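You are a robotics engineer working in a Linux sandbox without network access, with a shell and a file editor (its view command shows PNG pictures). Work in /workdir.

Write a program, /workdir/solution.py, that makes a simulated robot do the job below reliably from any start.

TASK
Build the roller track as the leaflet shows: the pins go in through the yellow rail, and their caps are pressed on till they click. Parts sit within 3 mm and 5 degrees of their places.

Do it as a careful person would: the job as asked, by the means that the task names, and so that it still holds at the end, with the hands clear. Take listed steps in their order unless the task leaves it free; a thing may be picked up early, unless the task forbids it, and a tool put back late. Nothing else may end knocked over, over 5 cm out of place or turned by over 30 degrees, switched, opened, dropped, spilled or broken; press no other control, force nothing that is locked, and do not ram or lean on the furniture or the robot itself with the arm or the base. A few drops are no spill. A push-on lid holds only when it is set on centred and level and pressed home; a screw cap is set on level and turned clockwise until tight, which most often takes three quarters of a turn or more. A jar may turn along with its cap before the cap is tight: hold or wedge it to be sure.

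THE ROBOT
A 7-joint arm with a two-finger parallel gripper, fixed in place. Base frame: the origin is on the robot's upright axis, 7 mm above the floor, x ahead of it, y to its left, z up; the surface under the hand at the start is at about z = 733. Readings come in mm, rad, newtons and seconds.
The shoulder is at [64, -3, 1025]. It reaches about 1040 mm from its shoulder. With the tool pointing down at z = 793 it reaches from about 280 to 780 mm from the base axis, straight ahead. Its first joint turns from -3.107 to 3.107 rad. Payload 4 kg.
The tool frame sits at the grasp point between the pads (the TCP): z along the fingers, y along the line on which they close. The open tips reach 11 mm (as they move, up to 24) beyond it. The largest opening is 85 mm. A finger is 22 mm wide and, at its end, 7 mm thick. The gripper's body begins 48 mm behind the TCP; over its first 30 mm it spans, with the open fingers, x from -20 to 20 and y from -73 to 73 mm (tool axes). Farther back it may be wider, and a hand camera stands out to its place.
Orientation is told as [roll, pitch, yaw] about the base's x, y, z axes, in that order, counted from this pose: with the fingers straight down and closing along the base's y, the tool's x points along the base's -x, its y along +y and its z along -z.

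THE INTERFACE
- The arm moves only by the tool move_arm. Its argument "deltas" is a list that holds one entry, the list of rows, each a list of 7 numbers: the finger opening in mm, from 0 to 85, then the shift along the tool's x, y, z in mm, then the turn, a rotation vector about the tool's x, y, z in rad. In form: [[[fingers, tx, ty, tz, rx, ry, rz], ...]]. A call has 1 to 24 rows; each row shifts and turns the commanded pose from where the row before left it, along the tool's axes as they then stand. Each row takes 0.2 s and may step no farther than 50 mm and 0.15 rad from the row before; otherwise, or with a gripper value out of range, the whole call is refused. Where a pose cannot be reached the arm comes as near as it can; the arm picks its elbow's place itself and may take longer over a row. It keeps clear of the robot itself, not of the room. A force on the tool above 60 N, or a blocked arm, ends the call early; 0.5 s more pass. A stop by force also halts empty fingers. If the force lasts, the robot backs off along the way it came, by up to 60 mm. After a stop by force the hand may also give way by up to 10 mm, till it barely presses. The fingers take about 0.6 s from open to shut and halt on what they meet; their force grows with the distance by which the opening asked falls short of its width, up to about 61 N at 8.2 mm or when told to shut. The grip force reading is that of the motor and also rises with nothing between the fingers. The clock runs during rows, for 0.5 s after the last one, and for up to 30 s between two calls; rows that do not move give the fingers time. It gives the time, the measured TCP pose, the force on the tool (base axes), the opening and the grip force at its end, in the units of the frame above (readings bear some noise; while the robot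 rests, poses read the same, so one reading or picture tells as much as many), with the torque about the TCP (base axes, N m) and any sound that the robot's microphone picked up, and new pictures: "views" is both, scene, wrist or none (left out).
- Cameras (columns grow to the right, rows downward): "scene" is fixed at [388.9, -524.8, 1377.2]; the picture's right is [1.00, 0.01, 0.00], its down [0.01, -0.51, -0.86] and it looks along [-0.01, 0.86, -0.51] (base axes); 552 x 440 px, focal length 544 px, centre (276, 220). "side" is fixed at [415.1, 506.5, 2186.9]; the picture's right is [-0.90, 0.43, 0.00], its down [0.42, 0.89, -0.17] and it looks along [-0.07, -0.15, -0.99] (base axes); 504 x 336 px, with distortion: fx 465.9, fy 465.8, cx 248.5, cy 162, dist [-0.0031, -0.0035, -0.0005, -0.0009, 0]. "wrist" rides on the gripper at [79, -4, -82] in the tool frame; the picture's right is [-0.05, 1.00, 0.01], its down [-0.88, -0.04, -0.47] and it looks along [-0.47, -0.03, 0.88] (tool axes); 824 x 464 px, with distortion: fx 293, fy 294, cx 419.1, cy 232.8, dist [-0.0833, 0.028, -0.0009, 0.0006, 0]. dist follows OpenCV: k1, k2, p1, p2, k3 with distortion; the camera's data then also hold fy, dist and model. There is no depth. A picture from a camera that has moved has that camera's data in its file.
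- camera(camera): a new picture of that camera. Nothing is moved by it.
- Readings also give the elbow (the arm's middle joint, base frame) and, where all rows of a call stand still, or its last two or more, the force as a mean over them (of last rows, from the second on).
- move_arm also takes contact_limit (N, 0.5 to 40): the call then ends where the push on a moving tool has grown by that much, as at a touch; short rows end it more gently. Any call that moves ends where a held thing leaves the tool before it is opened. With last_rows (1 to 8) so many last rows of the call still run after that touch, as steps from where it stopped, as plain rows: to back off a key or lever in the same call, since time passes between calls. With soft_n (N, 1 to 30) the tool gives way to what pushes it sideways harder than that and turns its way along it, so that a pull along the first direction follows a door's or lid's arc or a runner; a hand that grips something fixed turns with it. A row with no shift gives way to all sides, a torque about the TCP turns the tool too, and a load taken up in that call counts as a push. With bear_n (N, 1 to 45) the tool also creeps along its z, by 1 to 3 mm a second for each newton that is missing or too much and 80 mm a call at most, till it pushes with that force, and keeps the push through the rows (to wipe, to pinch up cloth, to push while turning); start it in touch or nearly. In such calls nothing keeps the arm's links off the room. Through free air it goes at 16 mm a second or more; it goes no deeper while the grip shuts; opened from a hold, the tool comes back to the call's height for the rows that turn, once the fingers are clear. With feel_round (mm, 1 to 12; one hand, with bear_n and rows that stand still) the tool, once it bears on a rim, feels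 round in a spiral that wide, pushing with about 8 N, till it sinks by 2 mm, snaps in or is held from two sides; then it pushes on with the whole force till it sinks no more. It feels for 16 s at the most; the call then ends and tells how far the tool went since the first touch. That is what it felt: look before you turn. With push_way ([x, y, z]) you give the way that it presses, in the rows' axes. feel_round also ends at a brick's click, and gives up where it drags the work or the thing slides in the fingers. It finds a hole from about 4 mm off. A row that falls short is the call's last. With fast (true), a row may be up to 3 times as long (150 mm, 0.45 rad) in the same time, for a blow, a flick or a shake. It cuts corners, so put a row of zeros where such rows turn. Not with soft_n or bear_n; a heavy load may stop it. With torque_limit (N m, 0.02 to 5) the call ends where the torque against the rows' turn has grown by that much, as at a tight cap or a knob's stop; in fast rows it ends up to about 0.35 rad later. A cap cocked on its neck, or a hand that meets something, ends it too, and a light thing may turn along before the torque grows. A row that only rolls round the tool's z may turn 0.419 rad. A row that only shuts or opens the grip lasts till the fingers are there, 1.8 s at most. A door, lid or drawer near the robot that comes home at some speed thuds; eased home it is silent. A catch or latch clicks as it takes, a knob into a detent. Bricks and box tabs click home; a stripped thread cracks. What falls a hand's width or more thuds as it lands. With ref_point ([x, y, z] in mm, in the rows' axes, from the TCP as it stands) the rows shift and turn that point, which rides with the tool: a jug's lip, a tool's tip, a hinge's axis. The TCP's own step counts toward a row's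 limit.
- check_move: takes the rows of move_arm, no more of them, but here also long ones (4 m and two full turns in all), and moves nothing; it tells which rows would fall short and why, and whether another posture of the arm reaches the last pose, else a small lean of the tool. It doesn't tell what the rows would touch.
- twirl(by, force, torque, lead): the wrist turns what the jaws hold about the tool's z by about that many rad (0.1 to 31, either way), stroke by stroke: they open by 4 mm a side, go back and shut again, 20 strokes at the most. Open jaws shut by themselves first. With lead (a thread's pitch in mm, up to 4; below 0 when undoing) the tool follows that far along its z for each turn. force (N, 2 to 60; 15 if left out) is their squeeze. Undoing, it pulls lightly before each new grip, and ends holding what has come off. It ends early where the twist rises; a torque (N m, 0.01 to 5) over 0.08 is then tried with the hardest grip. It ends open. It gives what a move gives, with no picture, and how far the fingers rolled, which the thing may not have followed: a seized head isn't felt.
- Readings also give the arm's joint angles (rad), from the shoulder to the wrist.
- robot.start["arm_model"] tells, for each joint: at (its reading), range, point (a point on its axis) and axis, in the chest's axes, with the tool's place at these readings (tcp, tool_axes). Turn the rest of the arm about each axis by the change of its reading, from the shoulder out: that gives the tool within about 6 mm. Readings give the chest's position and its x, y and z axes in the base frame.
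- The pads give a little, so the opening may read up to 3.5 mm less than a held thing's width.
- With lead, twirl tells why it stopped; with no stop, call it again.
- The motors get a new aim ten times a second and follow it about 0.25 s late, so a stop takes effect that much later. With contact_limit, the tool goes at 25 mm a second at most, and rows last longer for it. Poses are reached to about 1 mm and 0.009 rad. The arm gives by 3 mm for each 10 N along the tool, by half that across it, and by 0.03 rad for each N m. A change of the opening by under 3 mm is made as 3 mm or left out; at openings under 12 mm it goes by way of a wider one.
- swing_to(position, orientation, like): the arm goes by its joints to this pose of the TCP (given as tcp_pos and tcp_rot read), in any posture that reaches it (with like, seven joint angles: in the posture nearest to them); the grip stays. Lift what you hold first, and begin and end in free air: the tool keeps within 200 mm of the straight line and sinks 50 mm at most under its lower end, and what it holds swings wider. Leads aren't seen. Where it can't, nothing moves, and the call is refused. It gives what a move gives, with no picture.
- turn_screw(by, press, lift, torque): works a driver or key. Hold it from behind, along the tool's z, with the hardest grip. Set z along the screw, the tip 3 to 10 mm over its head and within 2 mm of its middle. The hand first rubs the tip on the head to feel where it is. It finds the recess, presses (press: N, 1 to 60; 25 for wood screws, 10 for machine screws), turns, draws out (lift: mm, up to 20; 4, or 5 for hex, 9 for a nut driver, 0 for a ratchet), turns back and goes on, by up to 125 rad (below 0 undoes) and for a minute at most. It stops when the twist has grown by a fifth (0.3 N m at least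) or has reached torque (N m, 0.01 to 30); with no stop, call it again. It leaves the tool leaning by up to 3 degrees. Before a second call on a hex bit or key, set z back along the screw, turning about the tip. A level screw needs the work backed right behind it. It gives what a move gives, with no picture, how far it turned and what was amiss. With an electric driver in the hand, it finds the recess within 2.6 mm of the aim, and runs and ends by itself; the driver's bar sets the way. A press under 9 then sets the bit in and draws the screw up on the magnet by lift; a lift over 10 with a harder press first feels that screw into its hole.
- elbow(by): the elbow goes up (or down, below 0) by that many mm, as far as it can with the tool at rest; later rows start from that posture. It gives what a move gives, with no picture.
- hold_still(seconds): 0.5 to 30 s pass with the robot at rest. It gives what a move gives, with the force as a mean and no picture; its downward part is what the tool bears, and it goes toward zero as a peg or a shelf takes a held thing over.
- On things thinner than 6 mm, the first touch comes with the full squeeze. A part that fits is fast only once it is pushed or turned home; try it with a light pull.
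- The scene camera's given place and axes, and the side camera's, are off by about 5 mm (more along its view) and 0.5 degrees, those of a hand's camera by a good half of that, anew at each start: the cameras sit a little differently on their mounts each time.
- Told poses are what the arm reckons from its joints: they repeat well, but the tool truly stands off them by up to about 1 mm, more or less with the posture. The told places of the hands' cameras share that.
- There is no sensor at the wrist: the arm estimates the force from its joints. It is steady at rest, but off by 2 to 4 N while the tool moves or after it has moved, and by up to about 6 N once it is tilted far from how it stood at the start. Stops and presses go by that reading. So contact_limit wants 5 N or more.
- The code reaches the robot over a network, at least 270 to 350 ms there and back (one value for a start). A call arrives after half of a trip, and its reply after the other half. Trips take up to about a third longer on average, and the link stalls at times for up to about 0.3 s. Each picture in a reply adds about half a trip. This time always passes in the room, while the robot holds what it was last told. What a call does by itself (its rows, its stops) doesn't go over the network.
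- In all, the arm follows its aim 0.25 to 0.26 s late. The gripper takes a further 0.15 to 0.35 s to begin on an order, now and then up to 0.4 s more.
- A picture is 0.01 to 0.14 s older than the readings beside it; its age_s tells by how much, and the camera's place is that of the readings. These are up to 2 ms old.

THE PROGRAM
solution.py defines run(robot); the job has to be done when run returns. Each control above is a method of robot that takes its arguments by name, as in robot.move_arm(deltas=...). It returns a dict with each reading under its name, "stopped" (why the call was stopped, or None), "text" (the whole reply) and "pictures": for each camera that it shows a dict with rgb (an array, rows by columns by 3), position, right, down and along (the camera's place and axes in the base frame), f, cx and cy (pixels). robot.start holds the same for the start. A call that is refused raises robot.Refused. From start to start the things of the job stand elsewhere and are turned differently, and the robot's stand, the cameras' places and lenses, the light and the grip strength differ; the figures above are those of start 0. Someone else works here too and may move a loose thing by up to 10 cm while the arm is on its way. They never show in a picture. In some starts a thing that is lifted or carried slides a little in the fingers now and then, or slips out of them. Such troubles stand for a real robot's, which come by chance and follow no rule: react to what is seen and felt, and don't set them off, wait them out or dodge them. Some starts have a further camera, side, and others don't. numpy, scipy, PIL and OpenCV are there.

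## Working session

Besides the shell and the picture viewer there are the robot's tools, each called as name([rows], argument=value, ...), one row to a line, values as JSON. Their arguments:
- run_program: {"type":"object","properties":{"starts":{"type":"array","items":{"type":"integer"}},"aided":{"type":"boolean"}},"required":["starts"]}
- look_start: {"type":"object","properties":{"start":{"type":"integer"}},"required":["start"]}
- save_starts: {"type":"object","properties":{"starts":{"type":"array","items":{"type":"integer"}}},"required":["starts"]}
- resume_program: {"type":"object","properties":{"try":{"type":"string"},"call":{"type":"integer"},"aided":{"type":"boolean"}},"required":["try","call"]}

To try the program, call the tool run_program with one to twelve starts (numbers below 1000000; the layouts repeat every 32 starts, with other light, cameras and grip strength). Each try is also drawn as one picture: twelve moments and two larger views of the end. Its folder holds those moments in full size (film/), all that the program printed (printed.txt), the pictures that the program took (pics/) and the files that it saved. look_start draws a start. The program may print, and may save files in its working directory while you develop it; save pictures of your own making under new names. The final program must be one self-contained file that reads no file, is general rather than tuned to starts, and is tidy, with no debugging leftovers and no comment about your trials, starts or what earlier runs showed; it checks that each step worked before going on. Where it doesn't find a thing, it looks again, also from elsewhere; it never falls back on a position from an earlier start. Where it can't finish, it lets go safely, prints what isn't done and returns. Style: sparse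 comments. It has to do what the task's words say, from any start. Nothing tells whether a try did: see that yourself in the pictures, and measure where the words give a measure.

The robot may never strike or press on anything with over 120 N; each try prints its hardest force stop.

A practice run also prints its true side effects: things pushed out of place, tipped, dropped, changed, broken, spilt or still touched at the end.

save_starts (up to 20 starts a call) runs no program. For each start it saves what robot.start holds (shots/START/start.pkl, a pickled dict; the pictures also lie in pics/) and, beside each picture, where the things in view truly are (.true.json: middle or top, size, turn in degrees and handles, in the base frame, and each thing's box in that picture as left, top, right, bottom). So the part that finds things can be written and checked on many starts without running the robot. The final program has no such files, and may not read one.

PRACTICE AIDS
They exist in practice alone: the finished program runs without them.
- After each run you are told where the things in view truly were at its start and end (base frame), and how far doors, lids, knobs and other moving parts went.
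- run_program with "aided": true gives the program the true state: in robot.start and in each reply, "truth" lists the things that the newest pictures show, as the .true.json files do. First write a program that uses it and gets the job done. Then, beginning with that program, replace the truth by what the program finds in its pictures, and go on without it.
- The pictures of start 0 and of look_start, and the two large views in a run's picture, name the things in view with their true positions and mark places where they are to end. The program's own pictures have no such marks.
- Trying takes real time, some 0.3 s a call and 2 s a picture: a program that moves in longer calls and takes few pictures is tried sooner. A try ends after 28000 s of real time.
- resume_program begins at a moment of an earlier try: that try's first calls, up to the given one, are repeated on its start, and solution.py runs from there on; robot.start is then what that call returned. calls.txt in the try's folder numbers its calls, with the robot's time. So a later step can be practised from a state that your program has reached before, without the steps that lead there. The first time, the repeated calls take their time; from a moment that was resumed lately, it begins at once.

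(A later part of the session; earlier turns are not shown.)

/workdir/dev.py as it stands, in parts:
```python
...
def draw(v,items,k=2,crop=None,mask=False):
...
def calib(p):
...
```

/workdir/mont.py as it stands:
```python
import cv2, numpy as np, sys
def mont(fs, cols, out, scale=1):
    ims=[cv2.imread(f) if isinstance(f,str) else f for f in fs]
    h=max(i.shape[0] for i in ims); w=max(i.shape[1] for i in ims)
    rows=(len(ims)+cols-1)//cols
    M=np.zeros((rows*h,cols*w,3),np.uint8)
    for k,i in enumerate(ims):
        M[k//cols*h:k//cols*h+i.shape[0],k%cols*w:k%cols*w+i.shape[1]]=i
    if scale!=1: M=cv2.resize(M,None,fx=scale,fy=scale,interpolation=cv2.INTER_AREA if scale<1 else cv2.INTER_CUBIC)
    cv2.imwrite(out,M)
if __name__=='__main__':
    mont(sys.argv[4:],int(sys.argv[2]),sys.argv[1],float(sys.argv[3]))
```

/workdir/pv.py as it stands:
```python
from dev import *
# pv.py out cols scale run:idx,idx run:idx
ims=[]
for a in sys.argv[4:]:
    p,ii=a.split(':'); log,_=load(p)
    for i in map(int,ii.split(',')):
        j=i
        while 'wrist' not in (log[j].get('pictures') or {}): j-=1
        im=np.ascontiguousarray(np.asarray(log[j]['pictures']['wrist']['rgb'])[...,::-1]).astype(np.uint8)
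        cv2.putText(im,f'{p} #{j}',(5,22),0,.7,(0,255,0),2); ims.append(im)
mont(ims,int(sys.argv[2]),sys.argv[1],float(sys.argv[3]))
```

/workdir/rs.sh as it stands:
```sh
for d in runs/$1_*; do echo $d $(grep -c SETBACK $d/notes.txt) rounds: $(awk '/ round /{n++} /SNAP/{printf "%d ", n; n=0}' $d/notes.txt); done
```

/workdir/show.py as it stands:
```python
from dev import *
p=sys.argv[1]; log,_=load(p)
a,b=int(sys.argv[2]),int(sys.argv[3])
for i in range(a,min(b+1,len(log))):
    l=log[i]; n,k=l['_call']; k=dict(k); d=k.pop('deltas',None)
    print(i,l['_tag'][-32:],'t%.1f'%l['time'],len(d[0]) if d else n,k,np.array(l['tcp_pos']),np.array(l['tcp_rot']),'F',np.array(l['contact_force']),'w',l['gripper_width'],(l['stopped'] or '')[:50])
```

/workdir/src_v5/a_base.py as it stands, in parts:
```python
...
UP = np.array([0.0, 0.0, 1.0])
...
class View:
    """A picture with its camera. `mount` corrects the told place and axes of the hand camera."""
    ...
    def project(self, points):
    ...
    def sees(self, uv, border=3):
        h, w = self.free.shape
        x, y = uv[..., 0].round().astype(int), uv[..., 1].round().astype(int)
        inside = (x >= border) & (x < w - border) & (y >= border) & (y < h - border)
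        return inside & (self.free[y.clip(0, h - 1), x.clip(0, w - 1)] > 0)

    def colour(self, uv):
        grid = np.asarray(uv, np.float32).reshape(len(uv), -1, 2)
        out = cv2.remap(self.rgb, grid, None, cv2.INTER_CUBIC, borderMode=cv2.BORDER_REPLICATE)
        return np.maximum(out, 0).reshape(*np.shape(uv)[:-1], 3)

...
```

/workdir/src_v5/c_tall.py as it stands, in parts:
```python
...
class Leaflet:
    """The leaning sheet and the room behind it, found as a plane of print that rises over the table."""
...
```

```bash
cd /workdir && grep -l "no longer" runs/*/notes.txt; grep -c "guesses" runs/02[678]*/notes.txt runs/035*/notes.txt | grep -v ":3"; cat > lf.py <<'E'
from dev import *
ims=[]
for p in sys.argv[1:]:
    log,fr,m=calib(p)
    V=[View(l,mount=m) for l in log[1:] if 'wrist' in (l.get('pictures') or {})]
    S=[View(l,mount=m) for l in log[1:] if 'wrist' in (l.get('pictures') or {}) and 'survey' in l['_tag']][:6]
    L=Leaflet(S,fr)
    front,side=L.normals[:2]; up=np.cross(front,side)
    c=np.linalg.solve([front,side,UP],[L.limits[0],(L.limits[1]-L.limits[2])/2,fr.table+135])
    a,b=np.mgrid[140:-140:-.7,-125:125:.7]
    P=c+a[...,None]*up+b[...,None]*side
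    v=max(V,key=lambda v:v.sees(v.project(P[::20,::20])).mean()**2*((v.eye-c)@front)/np.linalg.norm(v.eye-c)**2)
    ims.append(np.clip(v.colour(v.project(P))[...,::-1],0,255).astype(np.uint8))
mont(ims,4,'v/a.png')
E
python3 lf.py 035_start160 035_start161 035_start164 035_start165 035_start166 035_start176 035_start177 035_start191
```

```text
runs/032_start144/notes.txt
runs/028_start136/notes.txt:4
runs/035_start183/notes.txt:4
```

View /workdir/v/a.png

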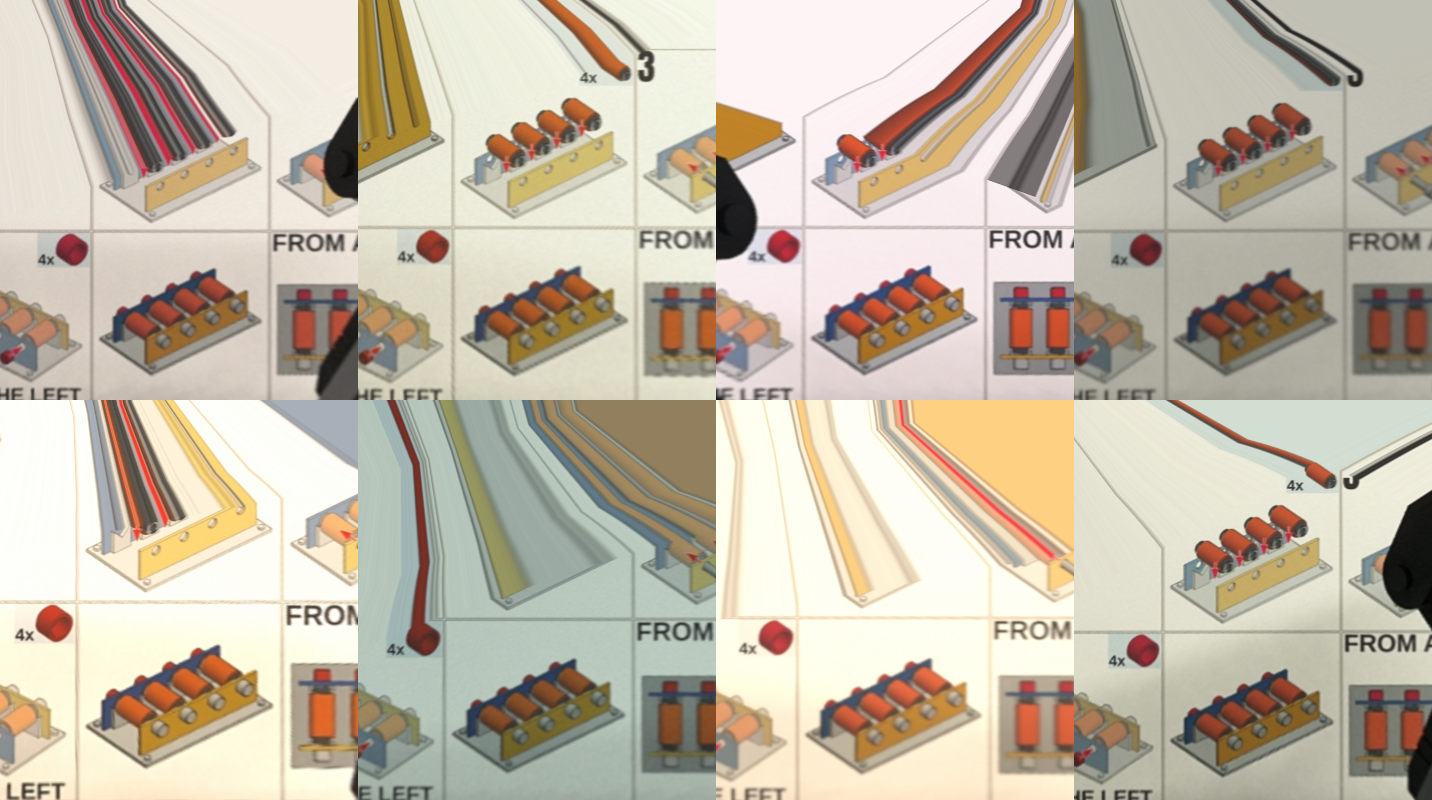

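run_program(starts=[194,199,200,203,207,210,211,216,218,220,221,222])

```text
start 194: the program ran to its end; ended at 815 s after 389 calls; force stops 0; side effects: none; picture: runs/036_start194/film.png
truly, at the start (base frame, mm): roller middle [411.0, -454.0, 779.0], turned 103.0 degrees; axle pin middle [691.0, 114.0, 772.0], turned -95.0 degrees; roller middle [424.0, -512.0, 779.0], turned 103.0 degrees; axle pin middle [733.0, 89.0, 772.0], turned -89.0 degrees; roller middle [437.0, -569.0, 779.0], turned 103.0 degrees; axle pin middle [775.0, 64.0, 772.0], turned -109.0 degrees; roller middle [450.0, -626.0, 779.0], turned -77.0 degrees; axle pin middle [818.0, 39.0, 772.0], turned -101.0 degrees; axle cap middle [683.0, -139.0, 780.0], turned -45.0 degrees; axle cap middle [717.0, -176.0, 780.0], turned -45.0 degrees; axle cap middle [751.0, -213.0, 780.0], turned 71.0 degrees; axle cap middle [785.0, -250.0, 780.0], turned -49.0 degrees; roller board middle [430.0, -540.0, 759.0], turned -167.0 degrees
truly, at the end (base frame, mm): roller middle [629.0, -275.0, 788.0], turned -44.0 degrees; axle pin middle [627.0, -277.0, 788.0], turned -44.0 degrees; roller middle [591.0, -238.0, 788.0], turned -44.0 degrees; axle pin middle [589.0, -240.0, 788.0], turned -44.0 degrees; roller middle [553.0, -201.0, 788.0], turned -44.0 degrees; axle pin middle [551.0, -203.0, 788.0], turned -44.0 degrees; roller middle [515.0, -165.0, 788.0], turned -44.0 degrees; axle pin middle [513.0, -167.0, 788.0], turned -44.0 degrees; axle cap middle [664.0, -238.0, 788.0], turned 135.0 degrees; axle cap middle [626.0, -201.0, 788.0], turned -44.0 degrees; axle cap middle [588.0, -164.0, 788.0], turned -44.0 degrees; axle cap middle [550.0, -128.0, 788.0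], turned -44.0 degrees; cap board middle [735.0, -195.0, 760.0], turned -138.0 degrees; pin board middle [758.0, 83.0, 757.0], turned -120.0 degrees; leaflet middle [902.0, -370.0, 877.0], turned -130.0 degrees; roller board middle [430.0, -540.0, 759.0], turned -167.0 degrees
The track is built: four rollers, four pins, and four caps that clicked.
calls 390 pics 95 time 814.5 cpu 34

start 199: the program ran to its end; ended at 766 s after 400 calls; force stops 0; side effects: none; picture: runs/036_start199/film.png
truly, at the start (base frame, mm): roller middle [254.0, 576.0, 779.0], turned 36.0 degrees; axle pin middle [620.0, 99.0, 772.0], turned -126.0 degrees; roller middle [300.0, 611.0, 779.0], turned 27.0 degrees; axle pin middle [657.0, 131.0, 772.0], turned -126.0 degrees; roller middle [347.0, 647.0, 779.0], turned 36.0 degrees; axle pin middle [693.0, 163.0, 772.0], turned -126.0 degrees; roller middle [393.0, 682.0, 779.0], turned 36.0 degrees; axle pin middle [730.0, 196.0, 772.0], turned -126.0 degrees; axle cap middle [356.0, 392.0, 779.0], turned 14.0 degrees; axle cap middle [399.0, 416.0, 779.0], turned 82.0 degrees; axle cap middle [443.0, 440.0, 779.0], turned 82.0 degrees; axle cap middle [487.0, 464.0, 779.0], turned 82.0 degrees; cap board middle [421.0, 428.0, 759.0], turned -61.0 degrees; pin board middle [670.0, 153.0, 756.0], turned -49.0 degrees
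truly, at the end (base frame, mm): roller middle [598.0, 410.0, 787.0], turned 52.0 degrees; axle pin middle [601.0, 408.0, 788.0], turned 52.0 degrees; roller middle [565.0, 369.0, 787.0], turned 52.0 degrees; axle pin middle [568.0, 367.0, 788.0], turned 52.0 degrees; roller middle [532.0, 328.0, 787.0], turned 52.0 degrees; axle pin middle [535.0, 326.0, 788.0], turned 52.0 degrees; roller middle [500.0, 286.0, 787.0], turned 51.0 degrees; axle pin middle [502.0, 284.0, 788.0], turned 51.0 degrees; axle cap middle [559.0, 442.0, 788.0], turned -129.0 degrees; axle cap middle [526.0, 401.0, 788.0], turned 53.0 degrees; axle cap middle [493.0, 359.0, 788.0], turned -129.0 degrees; axle cap middle [460.0, 318.0, 788.0], turned -130.0 degrees; cap board middle [422.0, 428.0, 759.0], turned -61.0 degrees; pin board middle [670.0, 153.0, 756.0], turned -49.0 degrees; leaflet middle [839.0, 495.0, 871.0], turned -33.0 degrees; roller board middle [324.0, 629.0, 758.0], turned -53.0 degrees
The track is built: four rollers, four pins, and four caps that clicked.
calls 401 pics 95 time 765.7 cpu 31

start 200: the program ran to its end; ended at 842 s after 429 calls; force stops 0; side effects: none; picture: runs/036_start200/film.png
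truly, at the start (base frame, mm): roller middle [288.0, 451.0, 767.0], turned 62.0 degrees; axle pin middle [763.0, 25.0, 760.0], turned -76.0 degrees; roller middle [318.0, 506.0, 767.0], turned -118.0 degrees; axle pin middle [774.0, 76.0, 760.0], turned -12.0 degrees; roller middle [347.0, 560.0, 767.0], turned 67.0 degrees; axle pin middle [785.0, 127.0, 760.0], turned -12.0 degrees; roller middle [377.0, 615.0, 767.0], turned -119.0 degrees; axle pin middle [796.0, 178.0, 760.0], turned -14.0 degrees; axle cap middle [404.0, 334.0, 764.0], turned -56.0 degrees; axle cap middle [425.0, 381.0, 764.0], turned -22.0 degrees; axle cap middle [445.0, 428.0, 764.0], turned -115.0 degrees; axle cap middle [466.0, 476.0, 764.0], turned -115.0 degrees
truly, at the end (base frame, mm): roller middle [637.0, 366.0, 776.0], turned 48.0 degrees; axle pin middle [639.0, 364.0, 777.0], turned 48.0 degrees; roller middle [599.0, 325.0, 776.0], turned 48.0 degrees; axle pin middle [602.0, 322.0, 777.0], turned 48.0 degrees; roller middle [562.0, 283.0, 776.0], turned 48.0 degrees; axle pin middle [565.0, 281.0, 777.0], turned 48.0 degrees; roller middle [525.0, 241.0, 776.0], turned 48.0 degrees; axle pin middle [527.0, 239.0, 777.0], turned 48.0 degrees; axle cap middle [597.0, 402.0, 777.0], turned 48.0 degrees; axle cap middle [560.0, 361.0, 777.0], turned 48.0 degrees; axle cap middle [522.0, 319.0, 777.0], turned -132.0 degrees; axle cap middle [485.0, 278.0, 777.0], turned -132.0 degrees; cap board middle [435.0, 405.0, 745.0], turned -23.0 degrees; pin board middle [771.0, 102.0, 744.0], turned -13.0 degrees; leaflet middle [788.0, 531.0, 855.0], turned -29.0 degrees; roller board middle [332.0, 533.0, 746.0], turned -28.0 degrees
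Setback: the cap has left the finger tips
The track is built: four rollers, four pins, and four caps that clicked.
calls 430 pics 101 time 841.4 cpu 34

start 203: the program ran to its end; ended at 790 s after 405 calls; force stops 0; side effects: none; picture: runs/036_start203/film.png
truly, at the start (base frame, mm): roller middle [205.0, 508.0, 767.0], turned -114.0 degrees; axle pin middle [582.0, 109.0, 761.0], turned -30.0 degrees; roller middle [231.0, 559.0, 767.0], turned -117.0 degrees; axle pin middle [606.0, 151.0, 761.0], turned -27.0 degrees; roller middle [257.0, 610.0, 767.0], turned -118.0 degrees; axle pin middle [630.0, 193.0, 761.0], turned -32.0 degrees; roller middle [284.0, 660.0, 767.0], turned 59.0 degrees; axle pin middle [654.0, 234.0, 761.0], turned -30.0 degrees; axle cap middle [410.0, 418.0, 767.0], turned 77.0 degrees; axle cap middle [414.0, 467.0, 767.0], turned -94.0 degrees; axle cap middle [418.0, 517.0, 767.0], turned -94.0 degrees; axle cap middle [423.0, 566.0, 767.0], turned -94.0 degrees; pin board middle [612.0, 176.0, 745.0], turned -30.0 degrees
truly, at the end (base frame, mm): roller middle [519.0, 377.0, 776.0], turned 47.0 degrees; axle pin middle [521.0, 375.0, 776.0], turned 47.0 degrees; roller middle [484.0, 339.0, 776.0], turned 47.0 degrees; axle pin middle [487.0, 337.0, 776.0], turned 47.0 degrees; roller middle [449.0, 301.0, 776.0], turned 47.0 degrees; axle pin middle [451.0, 299.0, 776.0], turned 47.0 degrees; roller middle [413.0, 263.0, 776.0], turned 47.0 degrees; axle pin middle [415.0, 261.0, 776.0], turned 47.0 degrees; axle cap middle [483.0, 411.0, 776.0], turned -133.0 degrees; axle cap middle [448.0, 373.0, 776.0], turned 52.0 degrees; axle cap middle [413.0, 335.0, 776.0], turned 47.0 degrees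; axle cap middle [377.0, 297.0, 776.0], turned 47.0 degrees; cap board middle [415.0, 492.0, 748.0], turned -5.0 degrees; pin board middle [611.0, 175.0, 745.0], turned -30.0 degrees; roller board middle [244.0, 584.0, 747.0], turned -27.0 degrees; leaflet middle [630.0, 633.0, 874.0], turned -49.0 degrees
The track is built: four rollers, four pins, and four caps that clicked.
calls 406 pics 95 time 790.2 cpu 36

start 207: the program ran to its end; ended at 886 s after 445 calls; force stops 0; side effects: none; picture: runs/036_start207/film.png
truly, at the start (base frame, mm): roller middle [647.0, 109.0, 775.0], turned 150.0 degrees; axle pin middle [149.0, 570.0, 760.0], turned 114.0 degrees; roller middle [679.0, 159.0, 775.0], turned 57.0 degrees; axle pin middle [220.0, 584.0, 768.0], turned -68.0 degrees; roller middle [711.0, 209.0, 775.0], turned -123.0 degrees; axle pin middle [265.0, 604.0, 768.0], turned -68.0 degrees; roller middle [743.0, 259.0, 775.0], turned 57.0 degrees; axle pin middle [311.0, 625.0, 768.0], turned -68.0 degrees; axle cap middle [205.0, 394.0, 773.0], turned 13.0 degrees; axle cap middle [255.0, 405.0, 773.0], turned 13.0 degrees; axle cap middle [305.0, 416.0, 773.0], turned -100.0 degrees; axle cap middle [355.0, 427.0, 773.0], turned 13.0 degrees; cap board middle [280.0, 411.0, 754.0], turned -77.0 degrees; roller board middle [695.0, 184.0, 754.0], turned -33.0 degrees
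truly, at the end (base frame, mm): roller middle [507.0, 405.0, 783.0], turned 47.0 degrees; axle pin middle [398.0, 285.0, 784.0], turned 47.0 degrees; roller middle [470.0, 365.0, 783.0], turned 47.0 degrees; axle pin middle [509.0, 403.0, 784.0], turned 47.0 degrees; roller middle [433.0, 326.0, 783.0], turned 47.0 degrees; axle pin middle [472.0, 363.0, 784.0], turned 47.0 degrees; roller middle [396.0, 287.0, 783.0], turned 47.0 degrees; axle pin middle [435.0, 324.0, 784.0], turned 47.0 degrees; axle cap middle [469.0, 440.0, 784.0], turned -134.0 degrees; axle cap middle [433.0, 401.0, 784.0], turned 47.0 degrees; axle cap middle [395.0, 362.0, 784.0], turned 47.0 degrees; axle cap middle [359.0, 323.0, 784.0], turned 47.0 degrees; cap board middle [280.0, 411.0, 754.0], turned -78.0 degrees; leaflet middle [644.0, 590.0, 867.0], turned -62.0 degrees; pin board middle [240.0, 601.0, 752.0], turned -66.0 degrees; roller board middle [695.0, 184.0, 754.0], turned -33.0 degrees
The track is built: four rollers, four pins, and four caps that clicked.
calls 446 pics 110 time 885.3 cpu 39

start 210: the program ran to its end; ended at 758 s after 397 calls; force stops 0; side effects: none; picture: runs/036_start210/film.png
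truly, at the start (base frame, mm): roller middle [177.0, 332.0, 785.0], turned -124.0 degrees; axle pin middle [697.0, -53.0, 771.0], turned -176.0 degrees; roller middle [215.0, 379.0, 785.0], turned -126.0 degrees; axle pin middle [709.0, 15.0, 778.0], turned -89.0 degrees; roller middle [254.0, 426.0, 785.0], turned 47.0 degrees; axle pin middle [691.0, 65.0, 778.0], turned 57.0 degrees; roller middle [292.0, 473.0, 785.0], turned 51.0 degrees; axle pin middle [687.0, 116.0, 778.0], turned 3.0 degrees; axle cap middle [373.0, 372.0, 783.0], turned 124.0 degrees; axle cap middle [400.0, 413.0, 783.0], turned 126.0 degrees; axle cap middle [426.0, 453.0, 783.0], turned 125.0 degrees; axle cap middle [452.0, 494.0, 783.0], turned 112.0 degrees; roller board middle [235.0, 403.0, 764.0], turned -39.0 degrees; cap board middle [413.0, 433.0, 763.0], turned -33.0 degrees
truly, at the end (base frame, mm): roller middle [529.0, 258.0, 794.0], turned 41.0 degrees; axle pin middle [408.0, 148.0, 794.0], turned 41.0 degrees; roller middle [488.0, 223.0, 794.0], turned 41.0 degrees; axle pin middle [449.0, 184.0, 794.0], turned 41.0 degrees; roller middle [447.0, 186.0, 794.0], turned 41.0 degrees; axle pin middle [531.0, 256.0, 794.0], turned 41.0 degrees; roller middle [406.0, 150.0, 794.0], turned 41.0 degrees; axle pin middle [490.0, 220.0, 794.0], turned 41.0 degrees; axle cap middle [495.0, 298.0, 794.0], turned -139.0 degrees; axle cap middle [453.0, 262.0, 794.0], turned 41.0 degrees; axle cap middle [412.0, 226.0, 794.0], turned -140.0 degrees; axle cap middle [371.0, 190.0, 794.0], turned 41.0 degrees; cap board middle [413.0, 433.0, 763.0], turned -33.0 degrees; roller board middle [234.0, 402.0, 764.0], turned -39.0 degrees; pin board middle [685.0, 39.0, 762.0],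 turned 4.0 degrees; leaflet middle [788.0, 382.0, 888.0], turned -53.0 degrees
The track is built: four rollers, four pins, and four caps that clicked.
calls 398 pics 98 time 757.4 cpu 31

start 211: the program ran to its end; ended at 851 s after 392 calls; force stops 0; side effects: none; picture: runs/036_start211/film.png
truly, at the start (base frame, mm): roller middle [711.0, 18.0, 769.0], turned -26.0 degrees; axle pin middle [261.0, 421.0, 762.0], turned 4.0 degrees; roller middle [739.0, 68.0, 769.0], turned -119.0 degrees; axle pin middle [308.0, 433.0, 762.0], turned 4.0 degrees; roller middle [767.0, 118.0, 769.0], turned -119.0 degrees; axle pin middle [355.0, 444.0, 762.0], turned 5.0 degrees; roller middle [795.0, 168.0, 769.0], turned -27.0 degrees; axle pin middle [401.0, 456.0, 762.0], turned 4.0 degrees; axle cap middle [436.0, 343.0, 769.0], turned 19.0 degrees; axle cap middle [482.0, 360.0, 769.0], turned 18.0 degrees; axle cap middle [528.0, 377.0, 769.0], turned 38.0 degrees; axle cap middle [574.0, 393.0, 769.0], turned 18.0 degrees
truly, at the end (base frame, mm): roller middle [611.0, 210.0, 777.0], turned 41.0 degrees; axle pin middle [613.0, 207.0, 778.0], turned 41.0 degrees; roller middle [572.0, 175.0, 777.0], turned 41.0 degrees; axle pin middle [574.0, 173.0, 778.0], turned 41.0 degrees; roller middle [533.0, 141.0, 777.0], turned 41.0 degrees; axle pin middle [535.0, 139.0, 778.0], turned 41.0 degrees; roller middle [494.0, 107.0, 777.0], turned 41.0 degrees; axle pin middle [496.0, 105.0, 778.0], turned 41.0 degrees; axle cap middle [578.0, 247.0, 778.0], turned -139.0 degrees; axle cap middle [539.0, 213.0, 778.0], turned -139.0 degrees; axle cap middle [500.0, 179.0, 778.0], turned -139.0 degrees; axle cap middle [461.0, 144.0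, 778.0], turned 41.0 degrees; cap board middle [507.0, 369.0, 750.0], turned -70.0 degrees; roller board middle [753.0, 92.0, 749.0], turned -29.0 degrees; leaflet middle [847.0, 314.0, 860.0], turned -45.0 degrees; pin board middle [330.0, 446.0, 747.0], turned -76.0 degrees
The track is built: four rollers, four pins, and four caps that clicked.
calls 393 pics 95 time 850.4 cpu 54

start 216: the program ran to its end; ended at 916 s after 443 calls; force stops 0; side effects: none; picture: runs/036_start216/film.png
truly, at the start (base frame, mm): roller middle [658.0, 164.0, 767.0], turned 32.0 degrees; axle pin middle [239.0, 568.0, 760.0], turned 149.0 degrees; roller middle [609.0, 133.0, 767.0], turned 32.0 degrees; axle pin middle [194.0, 512.0, 753.0], turned -34.0 degrees; roller middle [559.0, 102.0, 767.0], turned 32.0 degrees; axle pin middle [172.0, 474.0, 753.0], turned -38.0 degrees; roller middle [510.0, 71.0, 767.0], turned -153.0 degrees; axle pin middle [157.0, 447.0, 760.0], turned 149.0 degrees; axle cap middle [301.0, 348.0, 767.0], turned 162.0 degrees; axle cap middle [317.0, 396.0, 767.0], turned -57.0 degrees; axle cap middle [333.0, 444.0, 767.0], turned -71.0 degrees; axle cap middle [349.0, 493.0, 767.0], turned -43.0 degrees; roller board middle [584.0, 118.0, 746.0], turned 122.0 degrees
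truly, at the end (base frame, mm): roller middle [412.0, 239.0, 775.0], turned 42.0 degrees; axle pin middle [493.0, 308.0, 776.0], turned 42.0 degrees; roller middle [452.0, 274.0, 775.0], turned 42.0 degrees; axle pin middle [454.0, 272.0, 776.0], turned 42.0 degrees; roller middle [491.0, 310.0, 775.0], turned 42.0 degrees; axle pin middle [415.0, 237.0, 776.0], turned 42.0 degrees; roller middle [529.0, 345.0, 775.0], turned 42.0 degrees; axle pin middle [531.0, 343.0, 776.0], turned 42.0 degrees; axle cap middle [496.0, 383.0, 776.0], turned 43.0 degrees; axle cap middle [457.0, 347.0, 776.0], turned 42.0 degrees; axle cap middle [418.0, 312.0, 776.0], turned 43.0 degrees; axle cap middle [379.0, 277.0, 776.0], turned 42.0 degrees; cap board middle [324.0, 420.0, 747.0], turned -18.0 degrees; roller board middle [583.0, 117.0, 746.0], turned 122.0 degrees; leaflet middle [710.0, 444.0, 865.0], turned -58.0 degrees; pin board middle [204.0, 503.0, 744.0], turned 146.0 degrees
The track is built: four rollers, four pins, and four caps that clicked.
calls 444 pics 114 time 915.7 cpu 60

start 218: the program ran to its end; ended at 782 s after 399 calls; force stops 0; side effects: none; picture: runs/036_start218/film.png
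truly, at the start (base frame, mm): roller middle [379.0, 448.0, 776.0], turned 28.0 degrees; axle pin middle [639.0, -46.0, 769.0], turned -97.0 degrees; roller middle [428.0, 482.0, 776.0], turned -139.0 degrees; axle pin middle [691.0, -55.0, 769.0], turned 29.0 degrees; roller middle [478.0, 517.0, 776.0], turned 35.0 degrees; axle pin middle [739.0, -33.0, 769.0], turned -92.0 degrees; roller middle [527.0, 551.0, 776.0], turned -139.0 degrees; axle pin middle [789.0, -26.0, 769.0], turned -65.0 degrees; axle cap middle [348.0, 211.0, 775.0], turned 146.0 degrees; axle cap middle [376.0, 251.0, 775.0], turned 146.0 degrees; axle cap middle [403.0, 291.0, 775.0], turned 146.0 degrees; axle cap middle [431.0, 331.0, 775.0], turned 146.0 degrees; cap board middle [390.0, 271.0, 755.0], turned -34.0 degrees; roller board middle [453.0, 500.0, 755.0], turned -55.0 degrees
truly, at the end (base frame, mm): roller middle [615.0, 274.0, 785.0], turned 44.0 degrees; axle pin middle [617.0, 272.0, 785.0], turned 44.0 degrees; roller middle [576.0, 237.0, 785.0], turned 43.0 degrees; axle pin middle [578.0, 235.0, 785.0], turned 43.0 degrees; roller middle [537.0, 200.0, 785.0], turned 43.0 degrees; axle pin middle [539.0, 197.0, 785.0], turned 43.0 degrees; roller middle [497.0, 162.0, 785.0], turned 43.0 degrees; axle pin middle [499.0, 160.0, 785.0], turned 43.0 degrees; axle cap middle [579.0, 312.0, 785.0], turned -138.0 degrees; axle cap middle [540.0, 275.0, 785.0], turned 43.0 degrees; axle cap middle [501.0, 238.0, 785.0], turned 44.0 degrees; axle cap middle [461.0, 200.0, 785.0], turned 44.0 degrees; cap board middle [389.0, 271.0, 755.0], turned -34.0 degrees; leaflet middle [795.0, 341.0, 866.0], turned -43.0 degrees; roller board middle [453.0, 499.0, 755.0],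 turned -55.0 degrees; pin board middle [712.0, -28.0, 753.0], turned -83.0 degrees
The track is built: four rollers, four pins, and four caps that clicked.
calls 400 pics 95 time 782.0 cpu 28

start 220: the program ran to its end; ended at 791 s after 397 calls; force stops 0; side effects: none; picture: runs/036_start220/film.png
truly, at the start (base frame, mm): roller middle [206.0, 533.0, 770.0], turned 80.0 degrees; axle pin middle [682.0, 265.0, 763.0], turned -46.0 degrees; roller middle [216.0, 591.0, 770.0], turned 81.0 degrees; axle pin middle [717.0, 300.0, 763.0], turned -46.0 degrees; roller middle [226.0, 649.0, 770.0], turned 78.0 degrees; axle pin middle [753.0, 334.0, 763.0], turned -46.0 degrees; roller middle [236.0, 708.0, 770.0], turned 80.0 degrees; axle pin middle [788.0, 369.0, 763.0], turned -46.0 degrees; axle cap middle [292.0, 462.0, 770.0], turned 28.0 degrees; axle cap middle [330.0, 496.0, 770.0], turned 40.0 degrees; axle cap middle [368.0, 530.0, 770.0], turned 40.0 degrees; axle cap middle [406.0, 563.0, 770.0], turned 40.0 degrees
truly, at the end (base frame, mm): roller middle [550.0, 508.0, 779.0], turned 52.0 degrees; axle pin middle [552.0, 506.0, 779.0], turned 52.0 degrees; roller middle [517.0, 466.0, 779.0], turned 52.0 degrees; axle pin middle [519.0, 464.0, 779.0], turned 52.0 degrees; roller middle [484.0, 424.0, 779.0], turned 52.0 degrees; axle pin middle [486.0, 422.0, 779.0], turned 52.0 degrees; roller middle [451.0, 382.0, 779.0], turned 52.0 degrees; axle pin middle [453.0, 380.0, 779.0], turned 52.0 degrees; axle cap middle [510.0, 540.0, 779.0], turned -128.0 degrees; axle cap middle [477.0, 498.0, 779.0], turned 52.0 degrees; axle cap middle [444.0, 456.0, 779.0], turned 52.0 degrees; axle cap middle [411.0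, 414.0, 779.0], turned 52.0 degrees; cap board middle [348.0, 513.0, 750.0], turned -48.0 degrees; pin board middle [729.0, 322.0, 748.0], turned -46.0 degrees; leaflet middle [571.0, 754.0, 862.0], turned -18.0 degrees; roller board middle [221.0, 620.0, 749.0], turned -10.0 degrees
The track is built: four rollers, four pins, and four caps that clicked.
calls 398 pics 95 time 790.5 cpu 27

start 221: the program ran to its end; ended at 790 s after 394 calls; force stops 0; side effects: none; picture: runs/036_start221/film.png
truly, at the start (base frame, mm): roller middle [263.0, 478.0, 773.0], turned 38.0 degrees; axle pin middle [678.0, 121.0, 766.0], turned -96.0 degrees; roller middle [310.0, 516.0, 773.0], turned 38.0 degrees; axle pin middle [728.0, 129.0, 766.0], turned -81.0 degrees; roller middle [358.0, 553.0, 773.0], turned -142.0 degrees; axle pin middle [778.0, 136.0, 766.0], turned -81.0 degrees; roller middle [405.0, 590.0, 773.0], turned 38.0 degrees; axle pin middle [828.0, 144.0, 766.0], turned -67.0 degrees; axle cap middle [467.0, 449.0, 770.0], turned 11.0 degrees; axle cap middle [515.0, 459.0, 770.0], turned 11.0 degrees; axle cap middle [563.0, 469.0, 770.0], turned 11.0 degrees; axle cap middle [610.0, 479.0, 770.0], turned 74.0 degrees; cap board middle [539.0, 464.0, 751.0], turned -78.0 degrees; pin board middle [751.0, 140.0, 750.0], turned -81.0 degrees
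truly, at the end (base frame, mm): roller middle [669.0, 378.0, 782.0], turned 44.0 degrees; axle pin middle [671.0, 376.0, 782.0], turned 44.0 degrees; roller middle [630.0, 340.0, 782.0], turned 44.0 degrees; axle pin middle [632.0, 338.0, 782.0], turned 44.0 degrees; roller middle [591.0, 302.0, 782.0], turned 44.0 degrees; axle pin middle [593.0, 300.0, 782.0], turned 44.0 degrees; roller middle [552.0, 264.0, 782.0], turned 44.0 degrees; axle pin middle [554.0, 262.0, 782.0], turned 44.0 degrees; axle cap middle [632.0, 415.0, 782.0], turned -136.0 degrees; axle cap middle [594.0, 377.0, 782.0], turned -136.0 degrees; axle cap middle [555.0, 339.0, 782.0], turned 45.0 degrees; axle cap middle [516.0, 301.0, 782.0], turned 44.0 degrees; cap board middle [538.0, 464.0, 751.0], turned -78.0 degrees; pin board middle [752.0, 140.0, 750.0], turned -81.0 degrees; leaflet middle [829.0, 565.0, 879.0], turned -48.0 degrees; roller board middle [334.0, 534.0, 752.0], turned -52.0 degrees
The track is built: four rollers, four pins, and four caps that clicked.
calls 395 pics 95 time 789.8 cpu 33

start 222: the program ran to its end; ended at 781 s after 393 calls; force stops 0; side effects: none; picture: runs/036_start222/film.png
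truly, at the start (base frame, mm): roller middle [158.0, 537.0, 777.0], turned 69.0 degrees; axle pin middle [648.0, 265.0, 771.0], turned -75.0 degrees; roller middle [178.0, 592.0, 777.0], turned 69.0 degrees; axle pin middle [688.0, 307.0, 770.0], turned -91.0 degrees; roller middle [199.0, 647.0, 777.0], turned 68.0 degrees; axle pin middle [736.0, 320.0, 770.0], turned -58.0 degrees; roller middle [220.0, 703.0, 777.0], turned 69.0 degrees; axle pin middle [784.0, 334.0, 770.0], turned -58.0 degrees; axle cap middle [296.0, 508.0, 775.0], turned -108.0 degrees; axle cap middle [308.0, 552.0, 775.0], turned -108.0 degrees; axle cap middle [320.0, 596.0, 776.0], turned 20.0 degrees; axle cap middle [331.0, 639.0, 775.0], turned -108.0 degrees; cap board middle [314.0, 574.0, 756.0], turned -15.0 degrees; roller board middle [189.0, 620.0, 757.0], turned -20.0 degrees
truly, at the end (base frame, mm): roller middle [504.0, 512.0, 786.0], turned 51.0 degrees; axle pin middle [506.0, 510.0, 786.0], turned 51.0 degrees; roller middle [470.0, 471.0, 786.0], turned 51.0 degrees; axle pin middle [472.0, 469.0, 786.0], turned 51.0 degrees; roller middle [436.0, 429.0, 786.0], turned 51.0 degrees; axle pin middle [438.0, 428.0, 786.0], turned 51.0 degrees; roller middle [402.0, 388.0, 786.0], turned 51.0 degrees; axle pin middle [404.0, 386.0, 786.0], turned 51.0 degrees; axle cap middle [464.0, 545.0, 786.0], turned 52.0 degrees; axle cap middle [430.0, 503.0, 786.0], turned 51.0 degrees; axle cap middle [396.0, 462.0, 786.0], turned 51.0 degrees; axle cap middle [362.0, 421.0, 786.0], turned 51.0 degrees; cap board middle [313.0, 573.0, 756.0], turned -15.0 degrees; roller board middle [189.0, 620.0, 757.0], turned -20.0 degrees; pin board middle [709.0, 321.0, 755.0],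 turned -74.0 degrees; leaflet middle [591.0, 760.0, 869.0], turned -21.0 degrees
The track is built: four rollers, four pins, and four caps that clicked.
calls 394 pics 95 time 780.5 cpu 30
```

```bash
cd /workdir && bash rs.sh 036; grep -n -B4 -A8 SETBACK runs/036_start200/notes.txt | cut -c1-200; grep -h -E "put back|!!| met " runs/03[56]*/notes.txt | cut -c1-150 | sed 's/^#[0-9]* *//; s/[0-9.]\+/N/g' | sort | uniq -c | sort -rn | head -20; grep -E "seen pin|grasp|grip|put back|pick pin" runs/036_start207/notes.txt | sed -n '9,40p' | cut -c1-200
```

```text
runs/036_start194 0 rounds: 3 4 3 2
runs/036_start199 0 rounds: 2 3 2 2
runs/036_start200 1 rounds: 3 4 4 3
runs/036_start203 0 rounds: 3 3 4 4
runs/036_start207 0 rounds: 3 4 3 4
runs/036_start210 0 rounds: 2 3 2 2
runs/036_start211 0 rounds: 3 2 3 2
runs/036_start216 0 rounds: 3 3 2 3
runs/036_start218 0 rounds: 3 4 3 3
runs/036_start220 0 rounds: 3 3 3 3
runs/036_start221 0 rounds: 2 3 3 3
runs/036_start222 0 rounds: 3 3 3 3
102-#336 pick cap <445,428,763.5 y156 s1 @0.76> 0.76
103-#336 grasp [-23.5 0.00 1.3] 0
104-#340 grip 22.10 21.93 36.30 [-0.40 -0.49 0.30] [-0.70 0.94 0.85]
105-#346 hold cap [-0.07 -0.20 -0.06] -0.10 <508,331,800.7 y318 s-0 @0.25> 21.10
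106:#346 SETBACK the cap has left the finger tips
107-#354   !! put_back stopped in row 6: the force on the tool changed by as much a 
108-#354 put back <759,27,761.8 y257 s0 @0.00> [0.00 0.00]
109-#363 seen cap [758.1 26.8 754.2] (<753,23,753.9 y256 s0 @0.89>)
110-#365 pick cap <753,23,753.8 y256 s0 @0.91> 0.97
111-#365 grasp [-104.0 0.00 -0.04] 0
112-#368 grip 21.10 21.93 36.80 [-0.04 0.11 0.18] [-0.87 0.71 -0.03]
113-#373 hold cap [-0.25 -0.06 1.2] 0.50 <508,332,800.9 y318 s1 @0.86> 21.10
114-#379 rests [0.08 0.13 -1.3] [-1.8 0.45 4.1]
      7 !! find_frame>view_from>travel>raise_elbow None {'out of reach, approached as far as the arm can': 'row N'}
      6 !! pick>find>look_over>travel>raise_elbow None {'out of reach, approached as far as the arm can': 'row N'}
      5 !! lay_roller stopped in row N: the force on the tool changed by as much a 
      1 put back <N,N,N yN sN @N> [N N]
      1 !! put_back stopped in row N: the force on the tool changed by as much a 
      1 !! press_cap>travel stopped in row N: the held thing left the tool; the command 
      1 !! lay_roller>travel>raise_elbow None {'out of reach, approached as far as the arm can': 'row N'}
      1 !! insert_pin>push_to stopped in row N: the force on the tool changed by as much a 
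#136 seen pin [149.9 566.9 767.9] (<149,570,760.1 y114 s-2 @0.80> <220,584,767.1 y114 s0 @0.79> <265,604,767.2 y114 s0 @0.86>)
#142 seen pin [221.9 578.9 767.9] (<219,584,766.7 y114 s-0 @0.86> <265,604,766.6 y114 s-0 @0.82> <149,571,759.9 y114 s-2 @0.90>)
#144 pick pin <219,584,767.2 y114 s-0 @0.78> 0.80
#144 grasp [114.2 0.00 -20.0] 0
#150 grip 20.80 21.10 96.20 [-0.08 -0.23 0.21] [2.2 -1.5 0.93]
#177 seen pin [267.9 598.9 767.9] (<265,605,767.4 y114 s-0 @0.82> <311,626,767.0 y114 s-0 @0.76>)
#179 pick pin <265,605,767.5 y114 s-0 @0.76> 0.64
#179 grasp [114.1 -0.00 -19.7] 0
#185 grip 20.80 21.10 95.40 [-0.18 -0.03 0.21] [1.5 -0.99 -3.5]
#212 seen pin [148.9 570.3 760.1] ()
#218 seen pin [313.9 618.9 767.9] (<311,626,767.5 y114 s-0 @0.84>)
#220 pick pin <311,626,767.7 y114 s-0 @0.82> 0.81
#220 grasp [114.1 0.00 -19.9] 0
#223 grip 21.20 21.10 95.90 [0.18 -0.33 0.15] [2.1 0.60 0.03]
#250 seen pin [477.9 670.9 767.9] ()
#270 seen pin [-10.3 535.8 767.9] (<-15,550,746.6 y72 s-0 @0.62>)
#272 pick pin <-15,550,746.6 y72 s-0 @0.59> 0.47
#272 grasp [72.0 0.00 -19.8] 0
#277 grip 20.80 21.10 95.50 [0.17 0.37 -0.38] [1.5 -0.22 -1.2]
#310 grasp [-77.9 0.00 0.71] 0
#313 grip 20.80 21.10 95.90 [0.14 0.40 -0.28] [2.7 -0.80 -1.9]
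#342 grasp [102.0 0.00 0.10] 0
#346 grip 21.20 21.10 95.90 [0.24 -0.21 0.26] [2.7 0.09 1.5]
#376 grasp [-77.7 0.00 1.0] 0
#382 grip 20.80 21.10 95.80 [0.30 0.60 0.37] [1.6 1.2 -1.8]
#410 grasp [101.6 0.00 -0.20] 0
#416 grip 21.20 21.10 96.00 [0.37 0.18 -0.26] [1.2 -0.41 -1.5]
```

View /workdir/runs/036_start216/film.png

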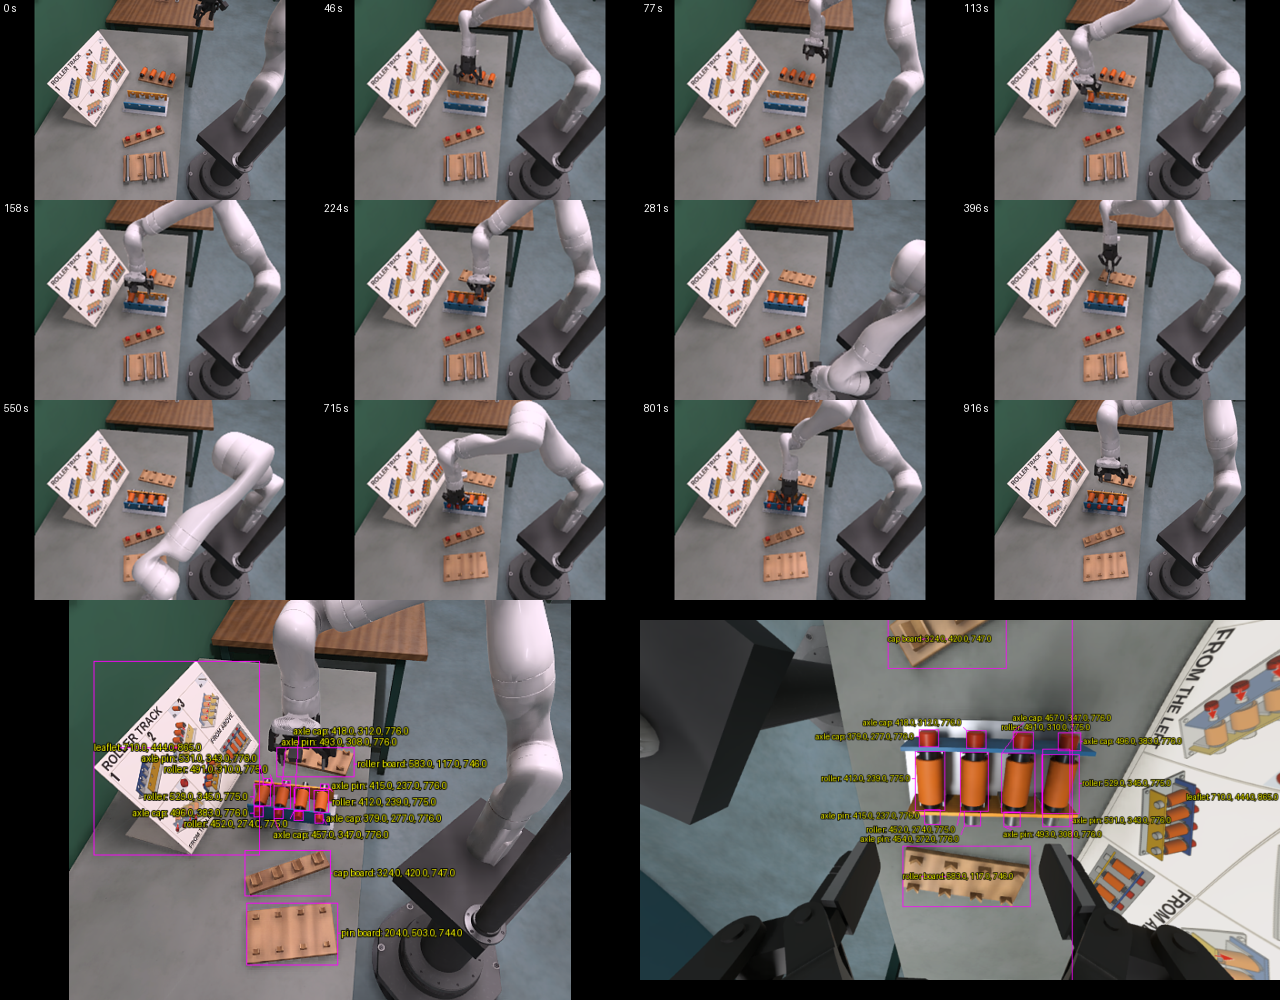

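```bash
cd /workdir && python3 show.py 036_start207 143 156 | cut -c1-190; python3 pv.py v/a.png 3 0.6 036_start207:144,173,208,266,272 036_start200:346
```

```text
143 pick>travel t273.8 24 {} [251.3 513.7 848.8] [ 0.   -0.35  1.99] F [ 1.4 -1.4  0. ] w 45.2 
144 pick>travel>go t275.5 2 {'contact_limit': 15, 'views': 'wrist'} [251.6 513.2 829.9] [ 0.   -0.35  2.  ] F [ 3.2 -0.4  0. ] w 45.2 
145 pick>close_on>settle>go t277.7 4 {'contact_limit': 15} [247.8 521.9 805.8] [ 0.   -0.35  2.  ] F [3.4 0.9 0.2] w 29.2 
146 pick>close_on>settle>go t278.9 2 {'contact_limit': 15} [247.  522.4 807.1] [ 0.   -0.35  2.  ] F [2.9 0.5 0.1] w 29.2 
147 pick>close_on>settle>go t280.1 2 {'contact_limit': 15} [247.  522.3 806.9] [ 0.   -0.35  2.  ] F [2.9 0.5 0.2] w 29.2 
148 pick>close_on>settle>go t281.4 2 {'contact_limit': 15} [247.8 523.1 806.7] [ 0.   -0.35  2.  ] F [3.1 0.6 0.2] w 29.2 
149 pick>close_on t283.2 1 {'contact_limit': 8} [244.2 530.8 782.8] [ 0.   -0.35  2.  ] F [ 2.3 -1.4  0.9] w 29.2 
150 pick>close_on>jaws t285.0 3 {} [244.1 530.7 783. ] [ 0.   -0.35  2.  ] F [ 2.2 -1.5  1.1] w 20.8 
151 pick>go t286.4 3 {} [244.2 530.3 795.3] [ 0.   -0.34  2.  ] F [ 3.9 -1.1 -1.9] w 20.8 
152 pick>go t287.6 2 {} [250.9 514.9 830.6] [ 0.   -0.35  2.  ] F [ 2.2 -0.3 -3.5] w 20.8 
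153 insert_pin>travel>rise>go t288.6 1 {} [251.2 515.6 847.8] [ 0.   -0.35  2.  ] F [ 1.8  0.  -3.5] w 20.8 
154 insert_pin>travel t294.2 24 {} [623.1 264.5 847.3] [ 0.   -0.28  2.38] F [ 0.7  0.3 -0.5] w 20.8 
155 insert_pin>travel>go t296.4 3 {'contact_limit': 15, 'views': 'wrist'} [623.5 264.3 819.6] [ 0.   -0.28  2.38] F [ 2.3 -1.7 -2.2] w 20.8 
156 insert_pin>settle>go t298.8 4 {'contact_limit': 15} [626.1 291.3 808.3] [ 0.   -0.27  2.39] F [ 2.9 -1.8 -2.6] w 20.8 
```

View /workdir/v/a.png

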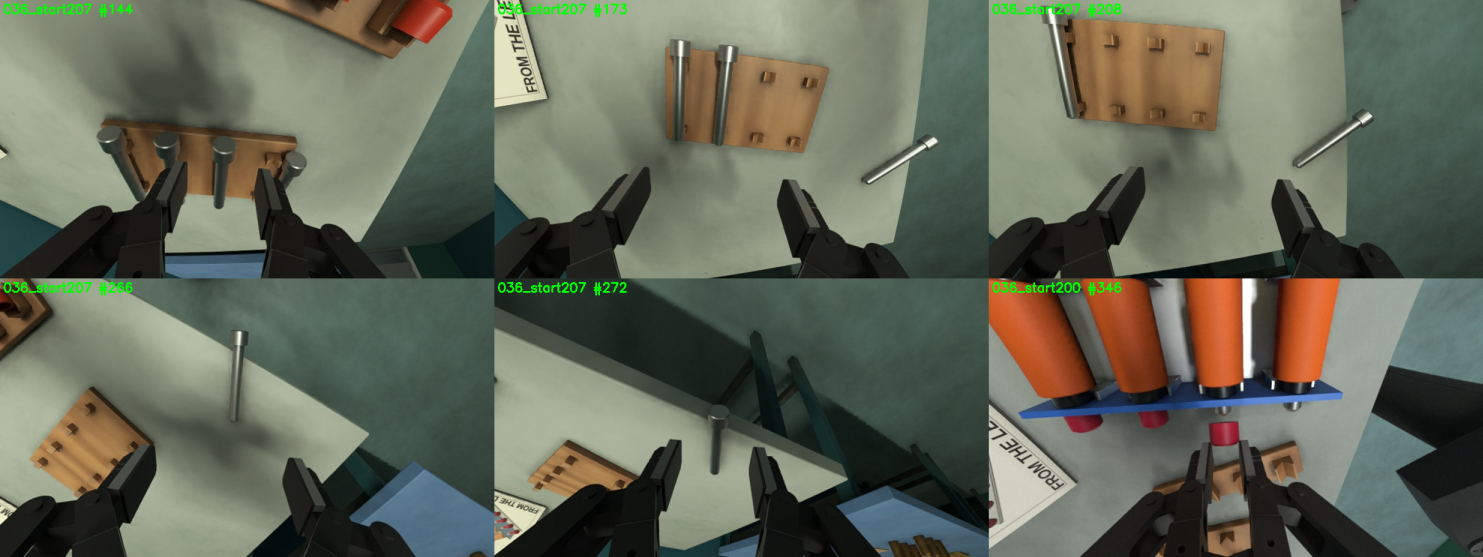

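```bash
cd /workdir && python3 show.py 036_start200 340 356 | cut -c1-170; python3 - <<'E'
from dev import *
log,fr,m=calib('036_start200')
ims=[]
idx=[int(re.match(r'#(\d+)',l)[1]) for l in open('runs/036_start200/notes.txt') if 'hold cap' in l]
print(idx)
for i in idx[1:4]:
    v=View(log[i],mount=m); ims.append(draw(v,[],k=4,crop=(v.project(v.tcp+20*v.tool[:,2]),55,50),mask=True))
mont(ims,3,'v/a.png')
E
```

```text
340 pick>close_on>jaws t654.8 3 {} [451.8 425.  783.4] [-0.    0.02 -0.41] F [-0.7  0.9  1.1] w 22.1 
341 pick>go t656.2 3 {} [451.5 425.1 795.3] [-0.    0.02 -0.41] F [-1.1  0.1 -1.4] w 22.1 
342 pick>go t657.4 2 {} [452.2 424.2 833.5] [-0.    0.02 -0.41] F [-0.7 -0.2 -0.7] w 21.1 
343 press_cap>travel>rise>go t658.5 1 {} [452.9 424.9 839.2] [ 0.    0.02 -0.41] F [-0.8 -0.3 -1.3] w 21.1 
344 press_cap>travel t664.1 24 {} [500.3 343.3 840. ] [-0.01 -0.01  2.67] F [-1.3  0.9 -0.3] w 21.1 
345 press_cap>travel t665.3 2 {} [503.5 337.  839.4] [ 0.   -0.01  2.4 ] F [-1.1  0.4 -0.8] w 21.1 
346 press_cap>travel>go t667.0 2 {'contact_limit': 15, 'views': 'wrist'} [503.1 336.  820.9] [ 0.   -0.01  2.41] F [-1.4 -0.3  0.3] w 21.1 
347 put_back>travel>rise>go t669.4 1 {} [503.  335.8 840.2] [ 0.   -0.01  2.41] F [-0.9  0.7 -0.8] w 21.1 
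348 put_back>travel t674.8 22 {} [757.6  32.5 841.5] [-0.   -0.    1.35] F [0.3 0.7 0.9] w 21.1 
349 put_back>travel>go t677.1 3 {'contact_limit': 15, 'views': 'wrist'} [759.7  33.6 810.1] [-0.   -0.    1.35] F [-0.5 -0.1  0.6] w 21.1 
350 put_back>settle>go t679.2 4 {'contact_limit': 15} [759.4  33.5 784.9] [-0.   -0.    1.35] F [-1.5  1.6 -0.1] w 21.1 
351 put_back>settle>go t680.4 2 {'contact_limit': 15} [759.5  33.4 785.3] [-0.   -0.    1.35] F [-1.5  1.5 -0.1] w 21.1 
352 put_back>settle>go t681.6 2 {'contact_limit': 15} [759.4  33.1 784. ] [-0.   -0.    1.35] F [-1.5  1.2 -0.4] w 21.1 
353 put_back>settle>go t682.8 2 {'contact_limit': 15} [760.2  33.7 784.2] [-0.   -0.    1.35] F [-2.1  1.7 -0.1] w 21.1 
354 put_back t684.8 6 {'contact_limit': 6} [760.4  33.8 781.9] [ 0.   -0.    1.35] F [-1.7  1.3  0.7] w 21.1 stopped in row 6: the force on the tool changed by
355 put_back>release>jaws t686.4 3 {} [759.5  33.3 782.2] [-0.   -0.    1.35] F [-1.2  0.7  0.3] w 27.1 
356 put_back>release t687.8 3 {} [759.2  33.4 816.5] [-0.   -0.    1.35] F [-1.3  0.7 -1.8] w 27.1 
[276, 310, 346, 373, 408]
```

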